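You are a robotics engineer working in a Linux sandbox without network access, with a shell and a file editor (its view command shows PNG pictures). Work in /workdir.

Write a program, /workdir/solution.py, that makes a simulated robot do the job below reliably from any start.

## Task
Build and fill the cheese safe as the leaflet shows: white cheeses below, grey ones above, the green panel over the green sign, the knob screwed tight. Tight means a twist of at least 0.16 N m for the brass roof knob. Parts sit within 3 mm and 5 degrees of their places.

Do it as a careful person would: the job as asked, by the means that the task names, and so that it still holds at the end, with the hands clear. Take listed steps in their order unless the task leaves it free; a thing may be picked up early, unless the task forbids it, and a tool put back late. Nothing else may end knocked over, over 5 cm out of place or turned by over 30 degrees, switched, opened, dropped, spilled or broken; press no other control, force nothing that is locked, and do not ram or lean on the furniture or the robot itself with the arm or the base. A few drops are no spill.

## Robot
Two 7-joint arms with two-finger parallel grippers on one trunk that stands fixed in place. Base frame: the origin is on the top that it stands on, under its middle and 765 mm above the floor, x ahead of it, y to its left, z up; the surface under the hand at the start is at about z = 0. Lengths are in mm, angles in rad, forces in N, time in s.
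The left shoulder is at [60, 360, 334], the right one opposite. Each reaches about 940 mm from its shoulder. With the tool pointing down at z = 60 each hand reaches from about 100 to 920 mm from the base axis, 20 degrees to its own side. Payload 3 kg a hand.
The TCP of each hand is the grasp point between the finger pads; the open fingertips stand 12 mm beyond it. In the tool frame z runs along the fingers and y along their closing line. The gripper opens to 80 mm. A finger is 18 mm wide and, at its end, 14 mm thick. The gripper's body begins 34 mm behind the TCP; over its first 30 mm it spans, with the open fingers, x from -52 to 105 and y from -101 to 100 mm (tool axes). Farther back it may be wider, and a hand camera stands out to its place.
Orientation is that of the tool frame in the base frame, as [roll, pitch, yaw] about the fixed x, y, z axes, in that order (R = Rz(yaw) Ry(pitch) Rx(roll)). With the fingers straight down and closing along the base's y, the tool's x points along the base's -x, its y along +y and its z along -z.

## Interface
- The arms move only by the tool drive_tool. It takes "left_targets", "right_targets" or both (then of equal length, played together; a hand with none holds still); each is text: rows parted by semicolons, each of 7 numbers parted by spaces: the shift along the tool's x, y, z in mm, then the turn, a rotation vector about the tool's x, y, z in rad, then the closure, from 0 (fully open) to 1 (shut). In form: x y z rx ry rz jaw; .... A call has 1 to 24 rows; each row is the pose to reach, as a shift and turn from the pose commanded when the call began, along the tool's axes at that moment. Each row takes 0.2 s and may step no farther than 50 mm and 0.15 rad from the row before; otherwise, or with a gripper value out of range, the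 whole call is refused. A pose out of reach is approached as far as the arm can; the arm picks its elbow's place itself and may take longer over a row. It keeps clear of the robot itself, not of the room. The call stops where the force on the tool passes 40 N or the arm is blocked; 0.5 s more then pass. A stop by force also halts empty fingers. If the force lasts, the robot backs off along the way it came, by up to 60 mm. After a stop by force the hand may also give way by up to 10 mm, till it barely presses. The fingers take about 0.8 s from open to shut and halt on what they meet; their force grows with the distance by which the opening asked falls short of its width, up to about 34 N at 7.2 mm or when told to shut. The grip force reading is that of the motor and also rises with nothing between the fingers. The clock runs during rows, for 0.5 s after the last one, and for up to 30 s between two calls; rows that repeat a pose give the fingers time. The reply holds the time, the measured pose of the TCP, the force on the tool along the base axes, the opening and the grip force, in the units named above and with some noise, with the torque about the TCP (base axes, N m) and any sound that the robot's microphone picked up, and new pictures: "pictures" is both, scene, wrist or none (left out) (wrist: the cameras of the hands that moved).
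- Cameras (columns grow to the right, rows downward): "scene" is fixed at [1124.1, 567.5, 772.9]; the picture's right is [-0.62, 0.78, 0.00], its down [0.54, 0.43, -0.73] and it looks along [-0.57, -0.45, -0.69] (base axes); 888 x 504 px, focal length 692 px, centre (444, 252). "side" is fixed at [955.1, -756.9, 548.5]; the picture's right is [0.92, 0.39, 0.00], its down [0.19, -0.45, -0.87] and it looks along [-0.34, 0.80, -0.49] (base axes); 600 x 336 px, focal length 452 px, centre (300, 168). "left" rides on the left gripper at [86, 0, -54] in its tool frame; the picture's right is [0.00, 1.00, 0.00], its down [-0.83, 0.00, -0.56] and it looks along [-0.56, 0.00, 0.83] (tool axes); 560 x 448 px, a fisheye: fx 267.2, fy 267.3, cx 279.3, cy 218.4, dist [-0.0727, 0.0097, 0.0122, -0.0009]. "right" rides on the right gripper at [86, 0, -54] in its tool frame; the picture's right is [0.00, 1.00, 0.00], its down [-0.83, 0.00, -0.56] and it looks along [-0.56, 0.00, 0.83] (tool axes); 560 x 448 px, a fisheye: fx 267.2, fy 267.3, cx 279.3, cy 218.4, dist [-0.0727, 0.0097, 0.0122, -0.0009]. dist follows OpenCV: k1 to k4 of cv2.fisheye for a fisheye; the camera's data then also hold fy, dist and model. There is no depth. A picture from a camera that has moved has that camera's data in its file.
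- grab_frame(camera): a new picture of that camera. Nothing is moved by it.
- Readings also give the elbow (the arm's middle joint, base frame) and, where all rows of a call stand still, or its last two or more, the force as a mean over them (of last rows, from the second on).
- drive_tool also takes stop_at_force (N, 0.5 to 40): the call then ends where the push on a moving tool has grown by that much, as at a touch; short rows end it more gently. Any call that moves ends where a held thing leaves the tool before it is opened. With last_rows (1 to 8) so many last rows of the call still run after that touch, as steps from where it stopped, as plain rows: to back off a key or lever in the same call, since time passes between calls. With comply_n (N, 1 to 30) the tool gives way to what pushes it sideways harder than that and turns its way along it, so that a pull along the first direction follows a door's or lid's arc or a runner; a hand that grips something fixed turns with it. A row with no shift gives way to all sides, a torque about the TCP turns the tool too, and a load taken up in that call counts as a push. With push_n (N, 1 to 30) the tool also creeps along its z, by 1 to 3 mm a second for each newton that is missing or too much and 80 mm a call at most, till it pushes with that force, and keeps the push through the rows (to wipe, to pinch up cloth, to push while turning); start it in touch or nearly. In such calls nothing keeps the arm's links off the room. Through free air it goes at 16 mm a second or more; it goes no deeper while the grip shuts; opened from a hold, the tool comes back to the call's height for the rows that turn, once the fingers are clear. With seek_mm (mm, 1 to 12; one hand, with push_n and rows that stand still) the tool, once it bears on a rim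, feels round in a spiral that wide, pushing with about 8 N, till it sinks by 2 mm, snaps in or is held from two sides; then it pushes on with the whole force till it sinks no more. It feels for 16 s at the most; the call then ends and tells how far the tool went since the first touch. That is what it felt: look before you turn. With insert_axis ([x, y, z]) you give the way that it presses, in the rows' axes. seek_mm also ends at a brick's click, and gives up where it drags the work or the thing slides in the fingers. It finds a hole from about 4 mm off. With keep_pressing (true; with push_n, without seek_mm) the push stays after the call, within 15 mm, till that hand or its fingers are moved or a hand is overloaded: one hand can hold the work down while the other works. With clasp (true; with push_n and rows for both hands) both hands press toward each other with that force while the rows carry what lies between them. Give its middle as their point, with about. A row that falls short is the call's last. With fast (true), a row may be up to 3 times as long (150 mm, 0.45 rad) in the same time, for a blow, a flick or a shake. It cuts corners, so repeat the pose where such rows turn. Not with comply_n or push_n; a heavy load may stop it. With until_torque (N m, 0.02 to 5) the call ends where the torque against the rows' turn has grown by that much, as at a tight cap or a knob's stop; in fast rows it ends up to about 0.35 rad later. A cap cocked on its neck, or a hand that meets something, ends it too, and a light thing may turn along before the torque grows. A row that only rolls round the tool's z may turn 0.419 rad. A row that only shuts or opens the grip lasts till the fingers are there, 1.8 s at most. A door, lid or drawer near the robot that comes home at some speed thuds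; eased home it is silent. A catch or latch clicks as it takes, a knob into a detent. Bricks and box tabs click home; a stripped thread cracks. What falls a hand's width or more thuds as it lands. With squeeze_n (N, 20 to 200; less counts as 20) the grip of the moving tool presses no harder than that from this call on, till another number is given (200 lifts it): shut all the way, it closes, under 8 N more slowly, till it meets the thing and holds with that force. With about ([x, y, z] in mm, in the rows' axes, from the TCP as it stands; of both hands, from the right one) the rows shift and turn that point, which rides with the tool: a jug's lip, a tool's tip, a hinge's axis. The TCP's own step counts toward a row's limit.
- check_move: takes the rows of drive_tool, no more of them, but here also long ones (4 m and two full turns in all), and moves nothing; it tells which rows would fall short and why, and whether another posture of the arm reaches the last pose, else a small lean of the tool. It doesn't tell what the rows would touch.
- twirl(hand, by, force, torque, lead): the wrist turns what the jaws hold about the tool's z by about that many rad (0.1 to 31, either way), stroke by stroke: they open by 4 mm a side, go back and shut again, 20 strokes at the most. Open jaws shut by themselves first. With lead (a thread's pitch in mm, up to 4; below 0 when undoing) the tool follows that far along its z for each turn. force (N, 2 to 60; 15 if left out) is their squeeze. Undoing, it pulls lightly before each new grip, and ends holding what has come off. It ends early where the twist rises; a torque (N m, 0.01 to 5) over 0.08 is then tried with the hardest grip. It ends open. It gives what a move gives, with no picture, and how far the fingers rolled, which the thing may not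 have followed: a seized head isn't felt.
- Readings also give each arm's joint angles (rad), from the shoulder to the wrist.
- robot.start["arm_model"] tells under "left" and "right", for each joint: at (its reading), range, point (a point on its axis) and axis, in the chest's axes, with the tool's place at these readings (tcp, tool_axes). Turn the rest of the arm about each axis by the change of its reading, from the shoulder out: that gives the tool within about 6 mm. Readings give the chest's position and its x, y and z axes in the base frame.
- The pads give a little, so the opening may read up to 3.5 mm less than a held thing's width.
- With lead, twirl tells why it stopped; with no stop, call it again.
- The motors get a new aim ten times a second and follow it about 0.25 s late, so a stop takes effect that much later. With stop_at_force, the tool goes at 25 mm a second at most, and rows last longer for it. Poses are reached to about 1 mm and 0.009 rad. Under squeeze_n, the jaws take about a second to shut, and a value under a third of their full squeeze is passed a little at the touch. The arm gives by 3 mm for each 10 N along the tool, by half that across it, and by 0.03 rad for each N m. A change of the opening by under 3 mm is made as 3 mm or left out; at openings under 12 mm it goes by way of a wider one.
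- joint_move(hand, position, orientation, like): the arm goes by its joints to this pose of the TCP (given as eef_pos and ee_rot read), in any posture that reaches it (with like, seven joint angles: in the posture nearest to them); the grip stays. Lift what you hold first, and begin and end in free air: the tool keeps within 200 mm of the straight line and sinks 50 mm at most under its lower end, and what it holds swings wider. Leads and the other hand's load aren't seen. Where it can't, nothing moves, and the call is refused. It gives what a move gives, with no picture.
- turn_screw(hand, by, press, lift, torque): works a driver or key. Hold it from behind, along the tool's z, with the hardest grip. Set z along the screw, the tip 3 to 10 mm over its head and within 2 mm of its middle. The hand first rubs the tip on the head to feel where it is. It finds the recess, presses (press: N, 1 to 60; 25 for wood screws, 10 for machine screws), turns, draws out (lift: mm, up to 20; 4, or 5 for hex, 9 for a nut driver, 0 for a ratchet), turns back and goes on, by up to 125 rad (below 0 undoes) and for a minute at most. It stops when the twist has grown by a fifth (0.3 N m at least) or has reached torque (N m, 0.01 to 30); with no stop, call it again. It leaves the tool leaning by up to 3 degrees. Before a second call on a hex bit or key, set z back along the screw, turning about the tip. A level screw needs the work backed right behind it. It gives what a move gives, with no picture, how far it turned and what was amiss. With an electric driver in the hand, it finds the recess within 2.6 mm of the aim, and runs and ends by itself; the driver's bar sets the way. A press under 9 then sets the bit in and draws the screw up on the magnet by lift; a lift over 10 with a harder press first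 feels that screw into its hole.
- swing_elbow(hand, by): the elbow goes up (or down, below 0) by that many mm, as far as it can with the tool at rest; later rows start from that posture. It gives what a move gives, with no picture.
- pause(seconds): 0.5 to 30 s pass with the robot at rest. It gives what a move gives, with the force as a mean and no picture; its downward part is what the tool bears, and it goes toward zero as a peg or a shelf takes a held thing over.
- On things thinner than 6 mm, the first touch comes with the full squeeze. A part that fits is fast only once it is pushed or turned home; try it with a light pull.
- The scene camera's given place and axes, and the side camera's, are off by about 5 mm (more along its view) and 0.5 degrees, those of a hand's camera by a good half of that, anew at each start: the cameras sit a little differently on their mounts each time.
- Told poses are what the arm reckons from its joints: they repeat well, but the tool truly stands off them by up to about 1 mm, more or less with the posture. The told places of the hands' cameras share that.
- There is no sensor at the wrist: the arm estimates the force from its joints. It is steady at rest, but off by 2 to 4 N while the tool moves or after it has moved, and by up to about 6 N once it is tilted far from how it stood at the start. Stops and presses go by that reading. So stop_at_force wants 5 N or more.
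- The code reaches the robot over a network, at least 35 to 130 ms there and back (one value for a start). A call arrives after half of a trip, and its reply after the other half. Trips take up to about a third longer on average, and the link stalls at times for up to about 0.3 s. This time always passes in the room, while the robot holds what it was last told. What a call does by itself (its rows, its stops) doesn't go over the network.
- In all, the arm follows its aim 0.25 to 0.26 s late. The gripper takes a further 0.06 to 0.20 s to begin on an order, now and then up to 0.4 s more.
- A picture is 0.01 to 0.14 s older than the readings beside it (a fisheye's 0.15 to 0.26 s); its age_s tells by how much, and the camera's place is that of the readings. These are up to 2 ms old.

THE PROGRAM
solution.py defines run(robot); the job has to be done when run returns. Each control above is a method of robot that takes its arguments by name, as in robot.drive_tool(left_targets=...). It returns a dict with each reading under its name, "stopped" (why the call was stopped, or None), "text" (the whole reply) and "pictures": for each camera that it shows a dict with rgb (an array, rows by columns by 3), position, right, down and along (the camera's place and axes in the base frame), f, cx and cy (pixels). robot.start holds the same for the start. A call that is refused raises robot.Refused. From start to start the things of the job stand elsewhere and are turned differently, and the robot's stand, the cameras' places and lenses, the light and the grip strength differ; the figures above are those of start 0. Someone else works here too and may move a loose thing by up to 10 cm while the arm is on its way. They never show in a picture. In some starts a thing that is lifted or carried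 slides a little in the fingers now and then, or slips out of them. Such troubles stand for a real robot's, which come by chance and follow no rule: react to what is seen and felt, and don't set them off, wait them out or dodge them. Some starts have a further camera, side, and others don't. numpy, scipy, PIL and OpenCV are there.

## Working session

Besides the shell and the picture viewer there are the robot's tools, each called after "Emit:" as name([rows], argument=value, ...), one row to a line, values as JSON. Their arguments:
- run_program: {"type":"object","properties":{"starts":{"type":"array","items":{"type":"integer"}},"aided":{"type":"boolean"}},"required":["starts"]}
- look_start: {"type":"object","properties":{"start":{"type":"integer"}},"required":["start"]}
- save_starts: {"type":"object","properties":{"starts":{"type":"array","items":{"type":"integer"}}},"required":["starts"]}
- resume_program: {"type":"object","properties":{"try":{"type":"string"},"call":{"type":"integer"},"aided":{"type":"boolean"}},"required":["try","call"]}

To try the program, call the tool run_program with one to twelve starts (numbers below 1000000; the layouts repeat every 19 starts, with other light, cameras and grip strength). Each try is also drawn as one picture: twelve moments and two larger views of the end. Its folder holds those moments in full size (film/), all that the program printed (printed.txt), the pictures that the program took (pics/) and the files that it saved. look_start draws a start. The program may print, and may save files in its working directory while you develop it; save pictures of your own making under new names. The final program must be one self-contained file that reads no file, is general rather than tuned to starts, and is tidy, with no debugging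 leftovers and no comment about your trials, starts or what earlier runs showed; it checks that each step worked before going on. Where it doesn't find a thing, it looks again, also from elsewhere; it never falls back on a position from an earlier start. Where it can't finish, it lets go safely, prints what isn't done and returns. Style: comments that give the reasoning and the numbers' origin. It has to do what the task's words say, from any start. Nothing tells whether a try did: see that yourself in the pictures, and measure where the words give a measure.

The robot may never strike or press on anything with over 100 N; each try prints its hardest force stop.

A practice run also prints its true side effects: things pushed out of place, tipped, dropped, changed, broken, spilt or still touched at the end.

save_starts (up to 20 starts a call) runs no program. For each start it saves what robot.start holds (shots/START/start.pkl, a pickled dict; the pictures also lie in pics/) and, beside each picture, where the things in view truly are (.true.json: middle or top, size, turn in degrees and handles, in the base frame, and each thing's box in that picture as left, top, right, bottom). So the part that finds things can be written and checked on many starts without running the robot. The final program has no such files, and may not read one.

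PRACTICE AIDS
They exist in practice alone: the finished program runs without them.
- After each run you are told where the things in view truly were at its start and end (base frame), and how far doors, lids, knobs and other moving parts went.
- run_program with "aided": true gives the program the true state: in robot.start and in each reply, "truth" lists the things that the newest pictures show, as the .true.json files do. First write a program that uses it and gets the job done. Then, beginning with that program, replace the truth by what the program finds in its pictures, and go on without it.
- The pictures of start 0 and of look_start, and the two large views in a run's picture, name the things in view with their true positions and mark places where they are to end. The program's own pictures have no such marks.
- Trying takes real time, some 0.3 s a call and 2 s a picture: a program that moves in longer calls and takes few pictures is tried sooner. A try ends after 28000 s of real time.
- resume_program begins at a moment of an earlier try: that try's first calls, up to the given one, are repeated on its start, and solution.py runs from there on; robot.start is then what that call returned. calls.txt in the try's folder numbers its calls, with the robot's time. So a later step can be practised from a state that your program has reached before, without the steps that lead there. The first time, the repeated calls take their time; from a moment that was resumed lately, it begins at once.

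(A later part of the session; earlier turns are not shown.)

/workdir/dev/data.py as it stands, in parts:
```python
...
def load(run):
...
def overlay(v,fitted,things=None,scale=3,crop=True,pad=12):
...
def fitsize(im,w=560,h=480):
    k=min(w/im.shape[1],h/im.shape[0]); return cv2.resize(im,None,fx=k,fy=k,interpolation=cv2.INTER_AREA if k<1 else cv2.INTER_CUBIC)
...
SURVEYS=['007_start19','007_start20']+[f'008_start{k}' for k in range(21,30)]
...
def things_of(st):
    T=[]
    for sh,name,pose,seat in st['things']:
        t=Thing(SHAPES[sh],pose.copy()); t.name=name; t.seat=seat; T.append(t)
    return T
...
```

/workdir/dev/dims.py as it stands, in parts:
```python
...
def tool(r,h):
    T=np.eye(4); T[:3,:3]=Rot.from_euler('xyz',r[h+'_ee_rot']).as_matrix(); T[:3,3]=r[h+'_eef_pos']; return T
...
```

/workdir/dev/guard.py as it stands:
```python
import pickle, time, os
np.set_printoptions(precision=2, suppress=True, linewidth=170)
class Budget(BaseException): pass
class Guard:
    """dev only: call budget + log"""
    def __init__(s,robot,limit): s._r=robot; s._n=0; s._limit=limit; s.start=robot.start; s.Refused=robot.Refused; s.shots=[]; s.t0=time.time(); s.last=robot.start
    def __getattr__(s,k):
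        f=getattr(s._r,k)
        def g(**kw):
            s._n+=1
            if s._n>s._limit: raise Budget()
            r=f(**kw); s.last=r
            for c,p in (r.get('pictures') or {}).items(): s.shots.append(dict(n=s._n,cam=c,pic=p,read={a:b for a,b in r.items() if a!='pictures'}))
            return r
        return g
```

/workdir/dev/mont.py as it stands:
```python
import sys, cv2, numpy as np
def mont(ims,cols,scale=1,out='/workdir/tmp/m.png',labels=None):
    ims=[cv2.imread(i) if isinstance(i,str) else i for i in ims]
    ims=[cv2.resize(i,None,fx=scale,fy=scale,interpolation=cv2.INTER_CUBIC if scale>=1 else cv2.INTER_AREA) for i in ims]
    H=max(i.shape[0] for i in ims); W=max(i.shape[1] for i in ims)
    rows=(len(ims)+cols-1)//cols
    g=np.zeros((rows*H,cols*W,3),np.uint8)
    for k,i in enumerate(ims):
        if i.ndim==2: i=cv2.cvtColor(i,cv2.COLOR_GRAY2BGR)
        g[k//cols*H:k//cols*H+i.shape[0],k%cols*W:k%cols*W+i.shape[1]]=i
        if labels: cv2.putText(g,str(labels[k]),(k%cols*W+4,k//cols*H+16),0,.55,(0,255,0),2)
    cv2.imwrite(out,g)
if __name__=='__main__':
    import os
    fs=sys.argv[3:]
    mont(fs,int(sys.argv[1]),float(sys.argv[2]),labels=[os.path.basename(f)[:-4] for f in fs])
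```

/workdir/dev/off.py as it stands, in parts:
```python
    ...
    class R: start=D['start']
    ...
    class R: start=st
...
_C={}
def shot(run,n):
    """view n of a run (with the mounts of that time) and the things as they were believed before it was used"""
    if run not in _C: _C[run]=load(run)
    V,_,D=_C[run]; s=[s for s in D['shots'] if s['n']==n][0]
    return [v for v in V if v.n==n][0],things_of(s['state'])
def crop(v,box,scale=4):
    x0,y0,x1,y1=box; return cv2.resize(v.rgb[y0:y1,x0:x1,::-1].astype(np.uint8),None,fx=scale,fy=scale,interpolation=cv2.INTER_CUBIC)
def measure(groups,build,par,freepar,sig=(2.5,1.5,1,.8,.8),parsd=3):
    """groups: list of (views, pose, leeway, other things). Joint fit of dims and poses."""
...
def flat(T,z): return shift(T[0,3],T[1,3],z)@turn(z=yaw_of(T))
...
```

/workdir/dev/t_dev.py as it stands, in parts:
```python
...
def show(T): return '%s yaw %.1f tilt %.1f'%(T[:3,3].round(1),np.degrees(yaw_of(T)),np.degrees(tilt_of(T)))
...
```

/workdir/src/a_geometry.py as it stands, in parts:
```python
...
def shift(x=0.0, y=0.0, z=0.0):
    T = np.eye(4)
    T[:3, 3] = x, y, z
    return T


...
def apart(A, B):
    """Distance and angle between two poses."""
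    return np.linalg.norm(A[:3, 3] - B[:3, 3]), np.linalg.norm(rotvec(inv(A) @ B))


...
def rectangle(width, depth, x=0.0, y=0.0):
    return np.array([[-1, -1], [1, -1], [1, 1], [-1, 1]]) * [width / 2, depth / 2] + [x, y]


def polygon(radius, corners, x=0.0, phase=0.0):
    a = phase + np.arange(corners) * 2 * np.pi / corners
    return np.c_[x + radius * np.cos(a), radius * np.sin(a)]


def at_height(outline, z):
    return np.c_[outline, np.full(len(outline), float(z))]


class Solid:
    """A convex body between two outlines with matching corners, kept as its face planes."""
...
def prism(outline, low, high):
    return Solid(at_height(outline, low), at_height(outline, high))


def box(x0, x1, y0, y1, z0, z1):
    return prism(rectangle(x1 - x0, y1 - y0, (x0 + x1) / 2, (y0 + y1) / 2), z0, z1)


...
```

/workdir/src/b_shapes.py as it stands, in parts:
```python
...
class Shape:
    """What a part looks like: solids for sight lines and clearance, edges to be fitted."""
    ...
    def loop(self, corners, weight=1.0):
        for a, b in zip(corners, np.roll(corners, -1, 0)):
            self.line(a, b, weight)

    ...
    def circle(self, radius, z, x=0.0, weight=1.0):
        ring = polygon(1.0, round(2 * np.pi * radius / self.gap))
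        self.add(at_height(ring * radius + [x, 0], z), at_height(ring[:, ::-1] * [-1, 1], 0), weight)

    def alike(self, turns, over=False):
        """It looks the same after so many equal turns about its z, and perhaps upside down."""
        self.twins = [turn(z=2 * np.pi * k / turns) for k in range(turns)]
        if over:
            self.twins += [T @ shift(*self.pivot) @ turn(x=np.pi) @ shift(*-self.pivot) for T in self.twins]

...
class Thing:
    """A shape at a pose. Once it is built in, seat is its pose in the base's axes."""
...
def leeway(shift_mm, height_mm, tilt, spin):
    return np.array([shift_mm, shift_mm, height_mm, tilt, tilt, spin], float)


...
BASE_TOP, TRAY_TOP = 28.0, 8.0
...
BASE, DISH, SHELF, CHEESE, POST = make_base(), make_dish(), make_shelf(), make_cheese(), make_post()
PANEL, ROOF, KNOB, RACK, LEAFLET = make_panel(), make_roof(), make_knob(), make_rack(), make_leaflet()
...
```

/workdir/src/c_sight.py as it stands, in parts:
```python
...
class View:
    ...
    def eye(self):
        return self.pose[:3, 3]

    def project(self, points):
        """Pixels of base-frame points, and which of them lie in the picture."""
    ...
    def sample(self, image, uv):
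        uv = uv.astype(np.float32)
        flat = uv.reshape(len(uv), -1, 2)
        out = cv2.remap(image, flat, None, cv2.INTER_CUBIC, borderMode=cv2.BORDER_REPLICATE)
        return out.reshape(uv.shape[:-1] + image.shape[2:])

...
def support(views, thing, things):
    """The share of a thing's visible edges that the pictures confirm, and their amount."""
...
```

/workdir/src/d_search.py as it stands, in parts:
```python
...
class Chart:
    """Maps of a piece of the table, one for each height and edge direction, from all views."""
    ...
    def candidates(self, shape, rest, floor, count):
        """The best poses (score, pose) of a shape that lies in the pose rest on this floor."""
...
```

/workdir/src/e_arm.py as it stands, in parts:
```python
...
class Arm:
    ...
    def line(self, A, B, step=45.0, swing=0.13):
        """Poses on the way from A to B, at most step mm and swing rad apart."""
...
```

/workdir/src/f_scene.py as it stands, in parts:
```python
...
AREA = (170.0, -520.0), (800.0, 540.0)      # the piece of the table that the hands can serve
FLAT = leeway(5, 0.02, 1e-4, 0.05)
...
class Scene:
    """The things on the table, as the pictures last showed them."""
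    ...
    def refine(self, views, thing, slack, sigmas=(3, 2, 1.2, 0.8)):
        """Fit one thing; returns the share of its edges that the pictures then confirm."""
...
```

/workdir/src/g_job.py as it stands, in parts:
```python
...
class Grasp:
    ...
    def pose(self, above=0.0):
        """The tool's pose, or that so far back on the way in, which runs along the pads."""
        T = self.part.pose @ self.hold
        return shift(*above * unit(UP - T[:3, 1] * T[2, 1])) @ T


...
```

View /workdir/runs/020_start24/film.png

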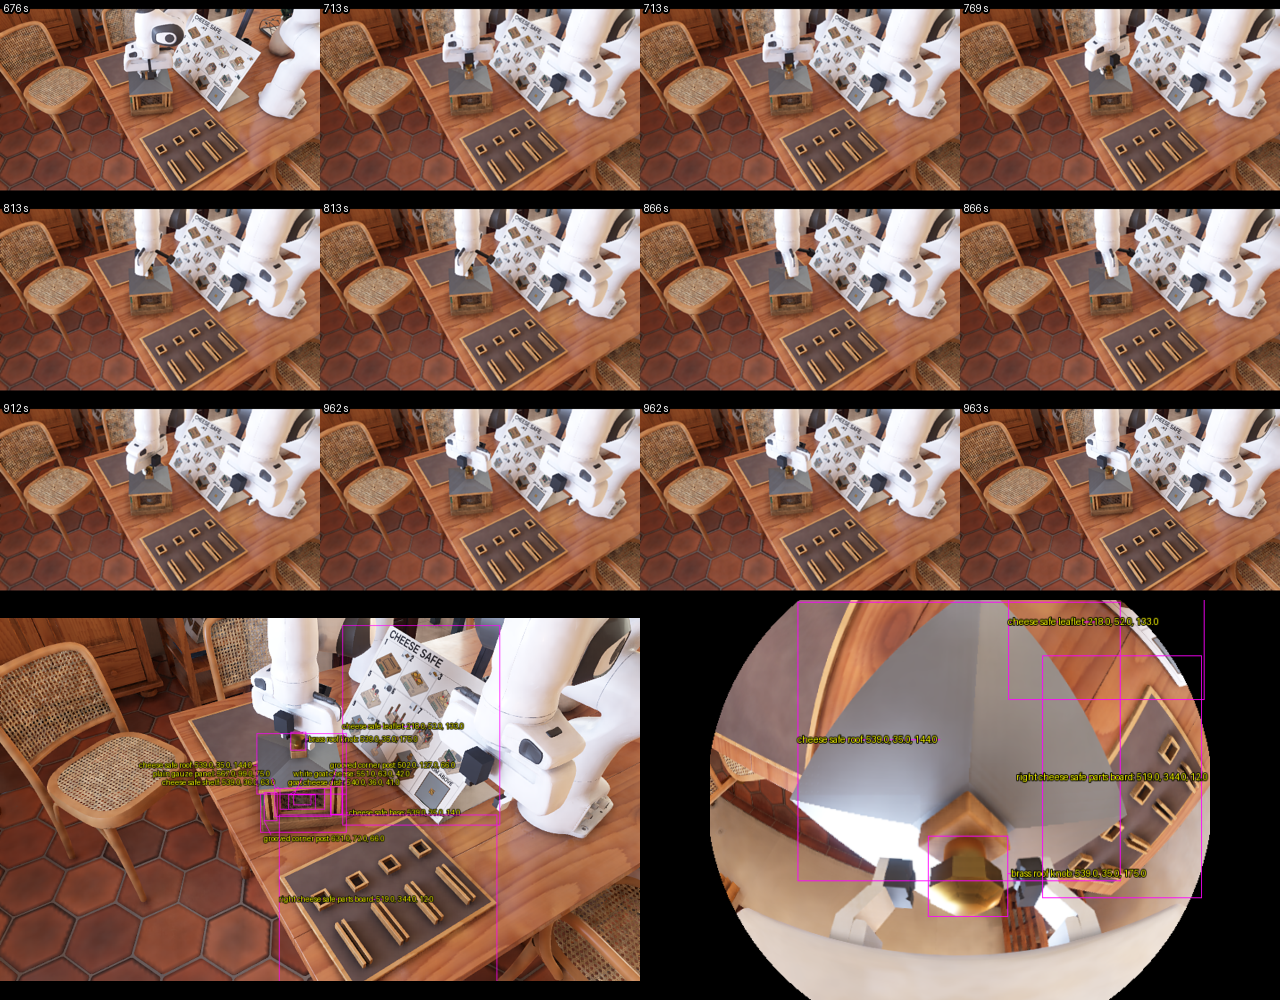

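```bash
cd /workdir; cat dev/data.py | head -50; tail -32 runs/018_start30/printed.txt | cut -c1-170 | grep -v "stop:"
```

```text
import sys,glob,pickle,time,json,os
sys.path.insert(0,'/workdir/dev')
for f in sorted(glob.glob('/workdir/src/*.py')): exec(compile(open(f).read(),f,'exec'),globals())
from mont import mont
np.set_printoptions(precision=2, suppress=True, linewidth=170)
def toolpose(r,h):
    T=shift(*r[h+'_eef_pos']); T[:3,:3]=Rotation.from_euler('xyz',r[h+'_ee_rot']).as_matrix(); return T
def load(run):
    D=pickle.load(open(f'/workdir/runs/{run}/shots.pkl','rb')); st=D['start']
    mount={h:inv(toolpose(st,h))@camera_pose(st['pictures'][h]) for h in('left','right')}
    if 'mounts' in D: mount=D['mounts']
    V=[]
    for s in D['shots']:
        h=s['cam']
        if h not in mount: continue
        T=toolpose(s['read'],h); v=View(s['pic'],h,T@mount[h]); v.tool=T; v.n=s['n']
        v.blockers=[(HAND[:2],T)]+[(FINGER,T@F) for F in finger_poses(s['read'][h+'_opening'])]
        V.append(v)
    n=int(run.split('start')[1].split('_')[0])%19
    p=f'/workdir/shots/{n}/pics/000_scene.true.json'
    truth=json.load(open(p))['things'] if os.path.exists(p) else []
    return V,truth,D
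def overlay(v,fitted,things=None,scale=3,crop=True,pad=12):
    im=cv2.resize(v.rgb[...,::-1].astype(np.uint8),None,fx=scale,fy=scale,interpolation=cv2.INTER_CUBIC); U=[]
    for t in fitted:
        tr=Trace(v,t,list(things or [])+[x for x in fitted if x not in (things or [])],4)
        if not len(tr.local): continue
        w=tr.pull(0.9)[1]; U.append(tr.uv)
        for uv,k in zip(tr.uv,w):
            cv2.circle(im,tuple(np.round(((uv+.5)*scale-.5)*16).astype(int)),16,(0,255,0) if k>.3 else (255,0,255),-1,cv2.LINE_AA,4)
    if crop and U:
        U=np.vstack(U); a=np.maximum(U.min(0)-pad,0).astype(int)*scale; b=(U.max(0)+pad).astype(int)*scale
        im=im[a[1]:b[1],a[0]:b[0]]
    return im
def fitsize(im,w=560,h=480):
    k=min(w/im.shape[1],h/im.shape[0]); return cv2.resize(im,None,fx=k,fy=k,interpolation=cv2.INTER_AREA if k<1 else cv2.INTER_CUBIC)
def show(T): return '%s yaw %.1f tilt %.1f'%(T[:3,3],np.degrees(yaw_of(T)),np.degrees(tilt_of(T)))
SURVEYS=['007_start19','007_start20']+[f'008_start{k}' for k in range(21,30)]
SHAPES={s.name:s for s in (BASE,DISH,SHELF,CHEESE,POST,PANEL,ROOF,KNOB,RACK,LEAFLET)}
def things_of(st):
    T=[]
    for sh,name,pose,seat in st['things']:
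        t=Thing(SHAPES[sh],pose.copy()); t.name=name; t.seat=seat; T.append(t)
    return T
def near(T,shape,v): 
    return min([t for t in T if t.shape is shape],key=lambda t:np.linalg.norm(t.pivot-v.tool[:3,3]))
  safe 0.78 [0.51 0.03 0.38] [ 0.06 -0.01 -0.07] z -0.06 tilt 0.06
  settled [0.13 0.38 5.86] [-0.04 -0.29  0.23]
    to 0.3: h 0.5 False [-1.3 -0.3  0.6] [0.03 0.42 0.46] [   0
  safe 0.76 [-0.    0.27 -0.12] [ 0.07 -0.03  0.04] z -0.18 tilt 0.10
  check 0.86 [-0.28  0.77  0.13] [0.22 0.42 0.  ]
=== step 2 white cheese call 75 t 160 real 153
plan white cheese ('left', '[523.4 248.2   8. ] yaw 0.0 tilt 0.0', 'hand', '[523.4 248.2  30.5] yaw -105.0 tilt 45.0', 'roll 0.50', 'open', 56) cost 6.7
  look1 0.93 [ 0.85 -0.07 -0.  ] [-0.  0.  0.]
  look2 0.88 [ 0.16 -0.36 -0.  ] [-0.  0. -0.] [524.4 247.8   8. ] yaw 0.0 tilt 0.0
  grip 38.4 [-1.  1.  4.] off [ 0.14 -0.1   0.2 ] [-0.07  0.04  0.18] elbow [274.0, 267.2, 563.2] j7 -0.45
  held 0.50 [-0.34 -1.6  -0.  ] [-0.63  1.02  0.01] free [-0.77 -0.77 -2.48] [-1.8   0.69  0.03]
  safe 0.75 [-0.58 -0.22  0.44] [-0.34 -0.09  0.05] z 0.26 tilt 0.25
  settled [-0.67  0.22  6.54] [ 0.36 -0.03  0.02]
    to 0.3: h 2.1 True [0.4 1.  4.6] [-0.3   0.13  2.14] [ 
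  held 0.42 [-0.59  0.75 -0.01] [0.37 0.25 0.  ] free [-0.34  1.28 -2.48] [-0.07 -0.36 -0.  ]
  safe 0.70 [-0.02  0.01 -0.18] [ 0.04 -0.01 -0.02] z 0.08 tilt 0.22
  blocked at [-0.98  0.9   2.29] [ 0.73  0.31 -0.04]
  settled [-0.31 -0.14  6.81] [-0.36 -0.13  0.05]
    to 0.3: h 2.5 False [-0.8 -0.8  7. ] [ 0.24 -0.19  2.51] [-
  held 0.54 [-0.61  0.48 -0.01] [ 0.36 -0.46  0.  ] free [ 0.1   0.49 -2.5 ] [-0.75 -0.2  -0.  ]
  safe 0.70 [ 0.42 -0.03  0.05] [-0.    0.02 -0.02] z 0.12 tilt 0.22
  blocked at [-0.71  0.31  2.45] [ 0.12 -0.49  0.03]
  settled [-0.13 -0.33  6.26] [-0.24 -0.19  0.03]
    to 0.3: h 2.3 False [-1.7  1.1  6.8] [0.65 0.11 2.26] [-0.3
  held 0.50 [ 0.16  0.06 -0.01] [-0.07  0.27 -0.  ] free [ 0.92  0.14 -2.43] [-0.42 -0.65  0.  ]
  safe 0.72 [ 0.01  0.05 -0.09] [-0.01 -0.01  0.04] z 0.03 tilt 0.22
  blocked at [0.96 0.09 2.34] [-0.25  0.07  0.04]
TROUBLE Trouble('the white cheese does not go in') call 98
real 203
.
```

```bash
cd /workdir; cat > /tmp/a.py <<'EOF'
exec(open('/workdir/dev/off.py').read())
V,_,D=load('018_start30')
print([(v.n,v.name) for v in V][-12:])
ims=[]
for v in V[-9:-1]:
    v,T=shot('018_start30',v.n)
    ims.append(crop(v,(180,190,380,380),2))
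mont(ims,4)
EOF
python /tmp/a.py
```

```text
[(51, 'right'), (58, 'right'), (63, 'left'), (64, 'left'), (71, 'left'), (75, 'left'), (77, 'left'), (78, 'left'), (86, 'left'), (89, 'left'), (93, 'left'), (97, 'left')]
```

View /workdir/tmp/m.png

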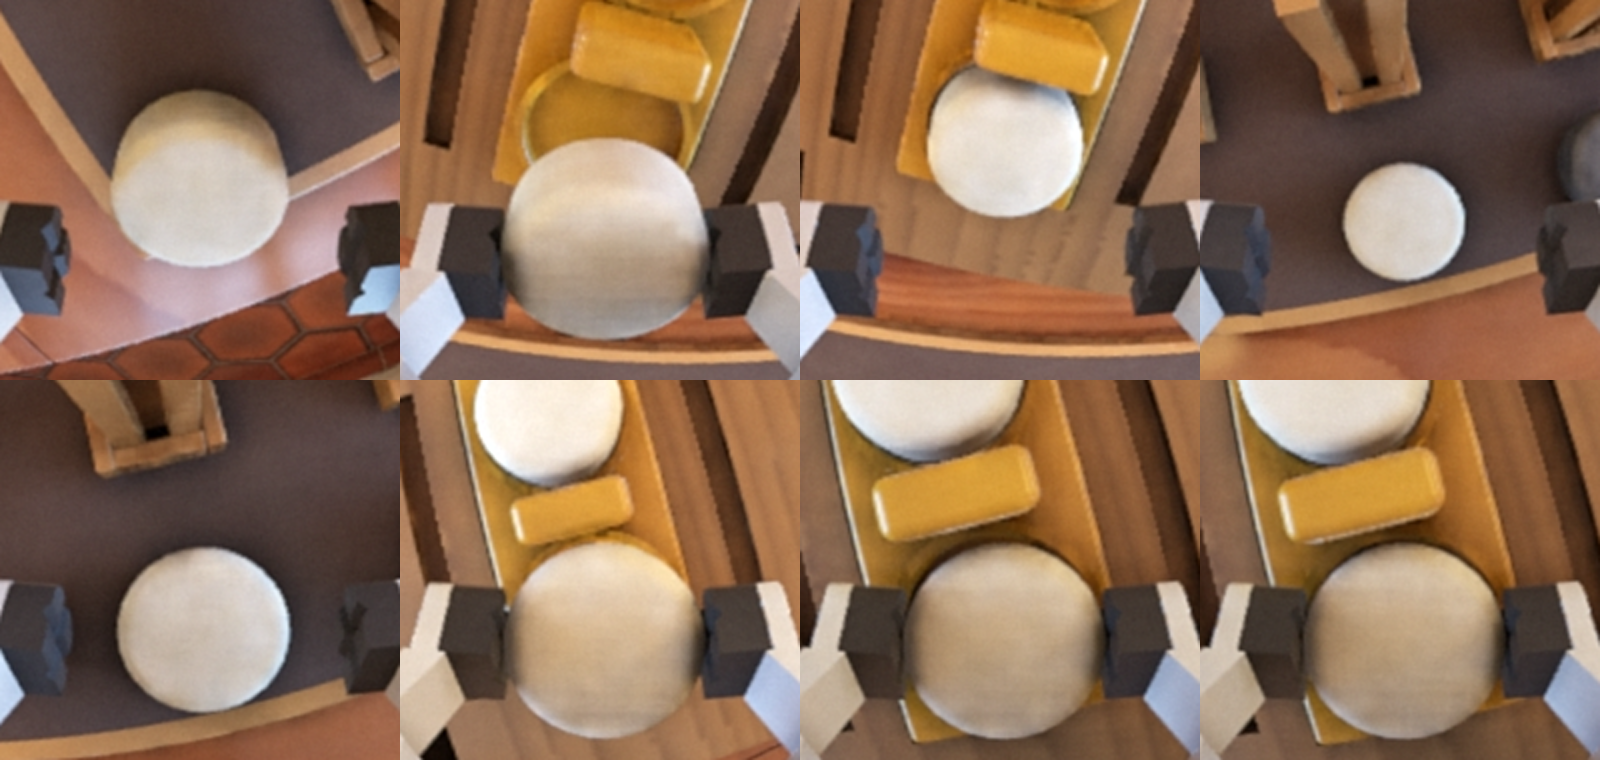

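```bash
cd /workdir; cat > /tmp/a.py <<'EOF'
exec(open('/workdir/dev/off.py').read())
rng=np.random.default_rng(0); R={}
for run in ('018_start24','018_start30','018_start20'):
    V,_,D=load(run); _C[run]=(V,_,D)
    S=sorted(D['states'])
    for s0 in S:
        vs=[v for v in V if v.n>s0][:2]
        if len(vs)<2: continue
        T=things_of([s for s in D['shots'] if s['n']==vs[1].n][0]['state'])
        sc=Scene(); sc.things=T
        loose=[t for t in T if t.seat is None and t.shape not in (BASE,RACK,LEAFLET)]
        part=min(loose,key=lambda t:np.linalg.norm((t.pivot-vs[1].tool[:3,3])[:2]))
        P=part.pose.copy()
        for v in vs:
            part.pose=P; tr=sc.refine([v],part,leeway(3,0.02,1e-4,0.05),(4,3,2,1.2,0.8)); r=R.setdefault(part.shape.name,[[],[],[]]); r[0].append(tr)
            for k in range(8):
                d=rng.uniform(6,20) if k<4 else rng.uniform(20,100); a=rng.uniform(0,7); part.pose=shift(d*np.cos(a),d*np.sin(a))@P
                f=sc.refine([v],part,leeway(3,0.02,1e-4,0.05),(4,3,2,1.2,0.8))
                if apart(part.pose,P)[0]>2.5: r[1+(k>=4)].append(f)
            part.pose=P
            for t in loose:
                if t is not part and np.linalg.norm(t.pivot-part.pivot)<260:
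                    Q=t.pose; am=support([v],t,T)[1]
                    if am>20:
                        R.setdefault('nb '+t.shape.name,[[],[],[]])[0].append(sc.refine([v],t,leeway(3,0.02,1e-4,0.05),(4,3,2,1.2,0.8)))
                        d=rng.uniform(25,100); a=rng.uniform(0,7); t.pose=shift(d*np.cos(a),d*np.sin(a))@Q
                        R['nb '+t.shape.name][2].append(sc.refine([v],t,leeway(3,0.02,1e-4,0.05),(4,3,2,1.2,0.8)))
                    t.pose=Q
for k,r in sorted(R.items()): print(k,len(r[0]),'true',np.sort(r[0])[:5],'med %.2f'%np.median(r[0]),'| near',np.sort(r[1])[::-1][:3],'far',np.sort(r[2])[::-1][:4],'med %.2f'%np.median(r[2]))
EOF
time python /tmp/a.py
```

```text
cheese 16 true [0.67 0.7  0.72 0.75 0.87] med 0.89 | near [0.37 0.29 0.25] far [0.55 0.51 0.32 0.29] med 0.13
dish 6 true [0.55 0.56 0.57 0.57 0.63] med 0.57 | near [0.46 0.46 0.39] far [0.37 0.3  0.25 0.23] med 0.16
knob 2 true [0.71 0.72] med 0.72 | near [0.29 0.25 0.24] far [0.28 0.23 0.22 0.15] med 0.14
nb cheese 17 true [0.56 0.57 0.58 0.62 0.63] med 0.69 | near [] far [0.28 0.22 0.17 0.16] med 0.10
nb knob 7 true [0.66 0.68 0.68 0.68 0.7 ] med 0.68 | near [] far [0.25 0.09 0.09 0.08] med 0.08
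nb panel 77 true [0.44 0.62 0.63 0.63 0.64] med 0.75 | near [] far [0.74 0.68 0.61 0.56] med 0.23
nb post 59 true [0.51 0.68 0.69 0.7  0.7 ] med 0.81 | near [] far [0.68 0.59 0.51 0.44] med 0.21
nb roof 7 true [0.52 0.62 0.76 0.81 0.86] med 0.81 | near [] far [0.53 0.42 0.34 0.09] med 0.09
nb shelf 6 true [0.55 0.57 0.69 0.7  0.71] med 0.70 | near [] far [0.27 0.27 0.24 0.23] med 0.24
panel 8 true [0.73 0.75 0.79 0.8  0.82] med 0.81 | near [0.79 0.69 0.57] far [0.48 0.44 0.41 0.39] med 0.20
post 8 true [0.75 0.76 0.77 0.78 0.85] med 0.81 | near [0.52 0.52 0.52] far [0.38 0.27 0.26 0.26] med 0.16
roof 2 true [0.72 0.78] med 0.75 | near [0.37 0.34 0.09] far [0.29 0.25 0.11 0.11] med 0.10
shelf 4 true [0.28 0.63 0.69 0.71] med 0.66 | near [0.39 0.38 0.37] far [0.3  0.25 0.23 0.23] med 0.18
real	0m25.333s
user	0m24.365s
sys	0m1.015s
```

```bash
cd /workdir; cat > /tmp/b.py <<'EOF'
exec(open('/workdir/dev/off.py').read())
ims=[]
for run,ns in (('018_start24',None),):
    V,_,D=load(run); _C[run]=(V,_,D)
    vs=[v for v in V if v.n>331]
    print([v.n for v in vs])
V2,_,D2=load('019_start24'); _C['019_start24']=(V2,_,D2); print([v.n for v in V2])
for v in V2[:3]+V2[-2:]:
    v,T=shot('019_start24',v.n); k=[t for t in T if t.shape is KNOB][0]
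    sc=Scene(); sc.things=T; sc.refine([v],k,leeway(3,0.5,.01,.3))
    ims.append(fitsize(overlay(v,[k],T,5,True,18),400,400))
ims.append(fitsize(V[2].rgb[...,::-1].astype(np.uint8),400,400))
mont(ims,3)
EOF
python /tmp/b.py
```

```text
[334, 335, 342, 343, 353]
[334, 335, 342, 343, 352, 354, 356, 358, 360, 362]
```

View /workdir/tmp/m.png

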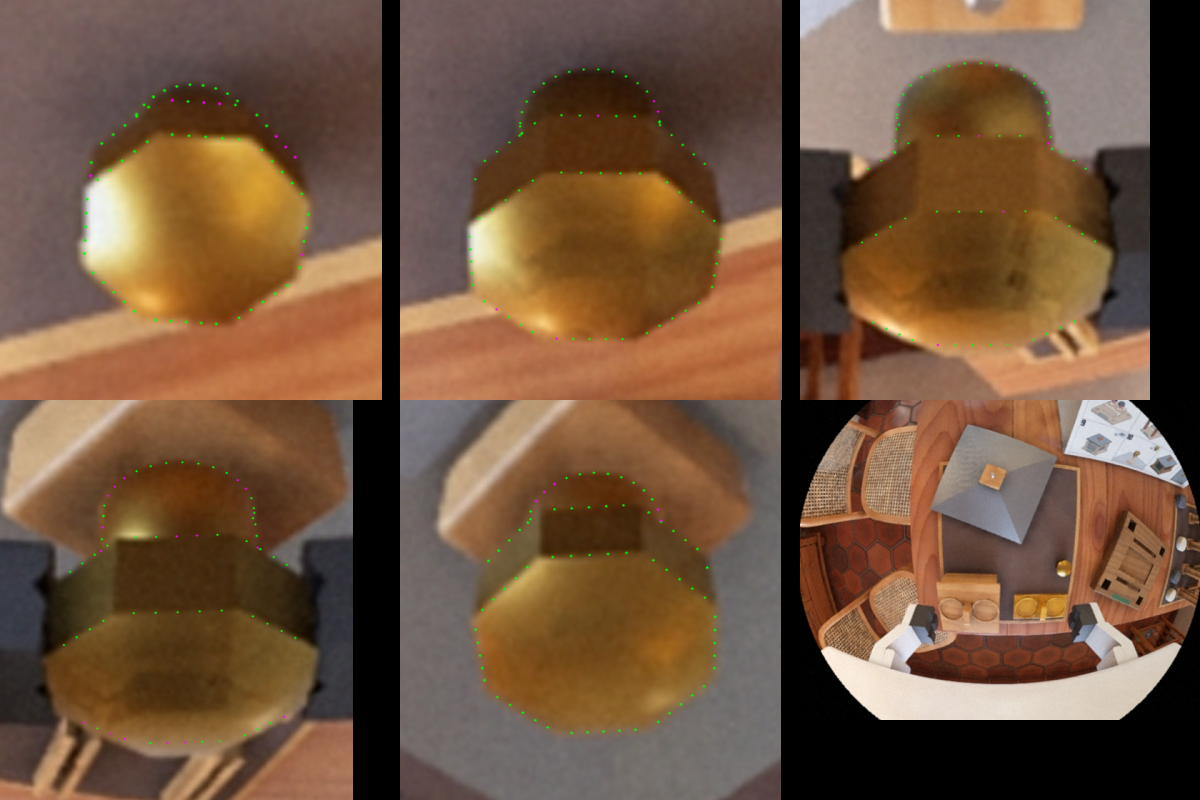

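```bash
cd /workdir; cat > /tmp/b.py <<'EOF'
exec(open('/workdir/dev/off.py').read())
def knob(p):
    head = polygon(p['r'] / np.cos(np.pi / 8), 8, phase=np.pi / 8)
    s = Shape("knob", [prism(head, p['lo'], p['hi']), prism(polygon(p['n'], 12), 0, p['lo']), Solid(at_height(head,p['hi']),at_height(head*0.45,32))], 2.0, 20)
    s.loop(at_height(head, p['hi'])); s.loop(at_height(head, p['lo']), 0.7); s.circle(p['n'], 0); s.rounds.append((p['n'], 0, 16)); s.alike(8)
    return s
G=[]
for run in ('018_start24','019_start24'):
    V,_,D=load(run); _C[run]=(V,_,D); by={v.n:v for v in V}
    v,T=shot(run,342); k=[t for t in T if t.shape is KNOB][0]
    v2,T2=shot(run,335); k0=[t for t in T2 if t.shape is KNOB][0]
    G.append(([by[334],by[335]],k0.pose,leeway(2,.01,1e-4,.2),[]))
    G.append(([by[342]],k.pose,leeway(2,.3,.005,.2),[]))
V,_,D=_C['019_start24']; by={v.n:v for v in V}
v,T=shot('019_start24',362); k=[t for t in T if t.shape is KNOB][0]
sc=Scene(); sc.things=T; sc.refine([v],k,leeway(3,0.5,.01,.3))
G.append(([by[360],by[362]],flat(k.pose,158.5),leeway(2,2,.005,.2),[]))
measure(G,knob,dict(r=14.85,lo=16.4,hi=26.5,n=9.8),['r','lo','hi','n'])
def tray(p):
    s = Shape("tray", [box(-164.4, 164.4, -134.2, 134.2, 0, TRAY_TOP - 0.5)], 5.0, TRAY_TOP)
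    s.loop(at_height(rectangle(p['a'], p['b']), TRAY_TOP)); s.loop(at_height(rectangle(p['a']+15.2, p['b']+15.2), TRAY_TOP),0.5); s.alike(2)
    return s
TR=tray(dict(a=313.6,b=253.3))
for run in SURVEYS+['018_start24']:
    V,_,D=load(run); t0=time.time()
    ch=Chart(V[:13],*AREA); sc=Scene()
    c=ch.candidates(TR,np.eye(4),0,4); out=[]
    for s,P in c:
        t=Thing(TR,P); out.append('%.2f %.2f %s'%(s,sc.refine(ch.views,t,FLAT),show(t.pose)[:32]))
    print(run[-7:],' | '.join(out[:3]))
EOF
python /tmp/b.py
```

```text
{'r': '14.94+-0.04', 'lo': '16.66+-0.16', 'hi': '26.65+-0.12', 'n': '9.84+-0.07'}
    [ 535.  -163.7    8. ] yaw 20.7 tilt 0.0 0.73
    [541.5  35.3 191.5] yaw 21.1 tilt 0.3 0.72
    [ 535.2 -163.8    8. ] yaw 21.0 tilt 0.0 0.73
    [542.8  35.5 192. ] yaw 20.9 tilt 0.1 0.71
    [539.3  35.1 160.1] yaw 20.6 tilt 0.1 0.61
start19 0.30 0.51 [ 549.3 -263.3    0. ] yaw 178.7 | 0.24 0.52 [562.5 348.7  -0. ] yaw -1.2 til | 0.22 0.41 [ 594.4 -264.6    0. ] yaw 178.5
start20 0.29 0.51 [574.9 343.4   0. ] yaw 1.9 tilt | 0.24 0.51 [ 554.  -262.3   -0. ] yaw 178.8 | 0.21 0.41 [610.2 344.5   0. ] yaw 1.4 tilt
start21 0.30 0.53 [563.9 345.2  -0. ] yaw 178.8 ti | 0.27 0.54 [ 550.9 -263.    -0. ] yaw 179.1 | 0.23 0.44 [486.6  54.9  -0. ] yaw 90.2 til
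start22 0.27 0.52 [ 505.2 -264.4    0. ] yaw 178.5 | 0.26 0.50 [ 472.6 -293.9    0. ] yaw 88.4  | 0.26 0.43 [515.1 345.5   0. ] yaw 178.9 ti
start23 0.28 0.54 [568.2 345.9   0. ] yaw 178.9 ti | 0.26 0.59 [ 554.7 -262.3   -0. ] yaw 178.8 | 0.22 0.48 [ 598.1 -263.2   -0. ] yaw 178.9
start24 0.32 0.61 [518.5 343.1   0. ] yaw -179.7 t | 0.27 0.60 [ 500.7 -262.6    0. ] yaw 178.8 | 0.22 0.45 [560.7 343.3   0. ] yaw 0.1 tilt
start25 0.29 0.60 [ 499.9 -312.6   -0. ] yaw 178.7 | 0.28 0.54 [524.5 293.8   0. ] yaw 176.3 ti | 0.22 0.51 [ 469.2 -341.9   -0. ] yaw 88.6 
start26 0.29 0.52 [560.3 343.3  -0. ] yaw 178.1 ti | 0.24 0.55 [ 552.8 -263.8   -0. ] yaw 178.7 | 0.21 0.46 [ 595.8 -264.8   -0. ] yaw 178.7
start27 0.30 0.53 [ 552.1 -263.9    0. ] yaw 178.7 | 0.29 0.55 [562.7 347.6   0. ] yaw 179.0 ti | 0.23 0.49 [ 520.9 -293.4    0. ] yaw 88.8 
start28 0.32 0.56 [510.4 343.9  -0. ] yaw 179.0 ti | 0.28 0.59 [ 498.5 -266.     0. ] yaw 178.7 | 0.23 0.42 [556.7 342.9  -0. ] yaw 179.0 ti
start29 0.31 0.55 [568.7 343.3   0. ] yaw 178.8 ti | 0.22 0.44 [ 560.6 -266.4   -0. ] yaw 179.0 | 0.22 0.43 [611.4 342.2   0. ] yaw 178.7 ti
start24 0.33 0.71 [519.3 343.9   0. ] yaw 0.4 tilt | 0.26 0.61 [ 503.3 -262.9    0. ] yaw 178.8 | 0.24 0.52 [559.5 344.2   0. ] yaw 0.5 tilt
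```

```bash
cd /workdir; cat > /tmp/b.py <<'EOF'
exec(open('/workdir/dev/off.py').read())
V,_,D=load('018_start24'); vs=[v for v in V if v.n<31]
# ortho picture at z=8
xs=np.arange(280,780,1.); ys=np.arange(-520,-60,1.)
P=at_height(np.stack(np.meshgrid(xs,ys),-1).reshape(-1,2),8); ims=[]
for v in vs[2:4]:
    uv,ok=v.project(P); im=v.sample(v.rgb,uv.reshape(len(ys),len(xs),2))*ok.reshape(len(ys),len(xs),1)
    im=im.clip(0,255).astype(np.uint8)[...,::-1].copy()
    for x in range(300,780,50): cv2.putText(im,str(x),(x-280,12),0,.35,(0,255,0)); cv2.line(im,(x-280,0),(x-280,20),(0,255,0))
    for y in range(-500,-60,50): cv2.putText(im,str(y),(2,y+520),0,.35,(0,255,0)); cv2.line(im,(0,y+520),(20,y+520),(0,255,0))
    ims.append(im)
mont(ims,2)
EOF
python /tmp/b.py
```

```text
(no output)
```

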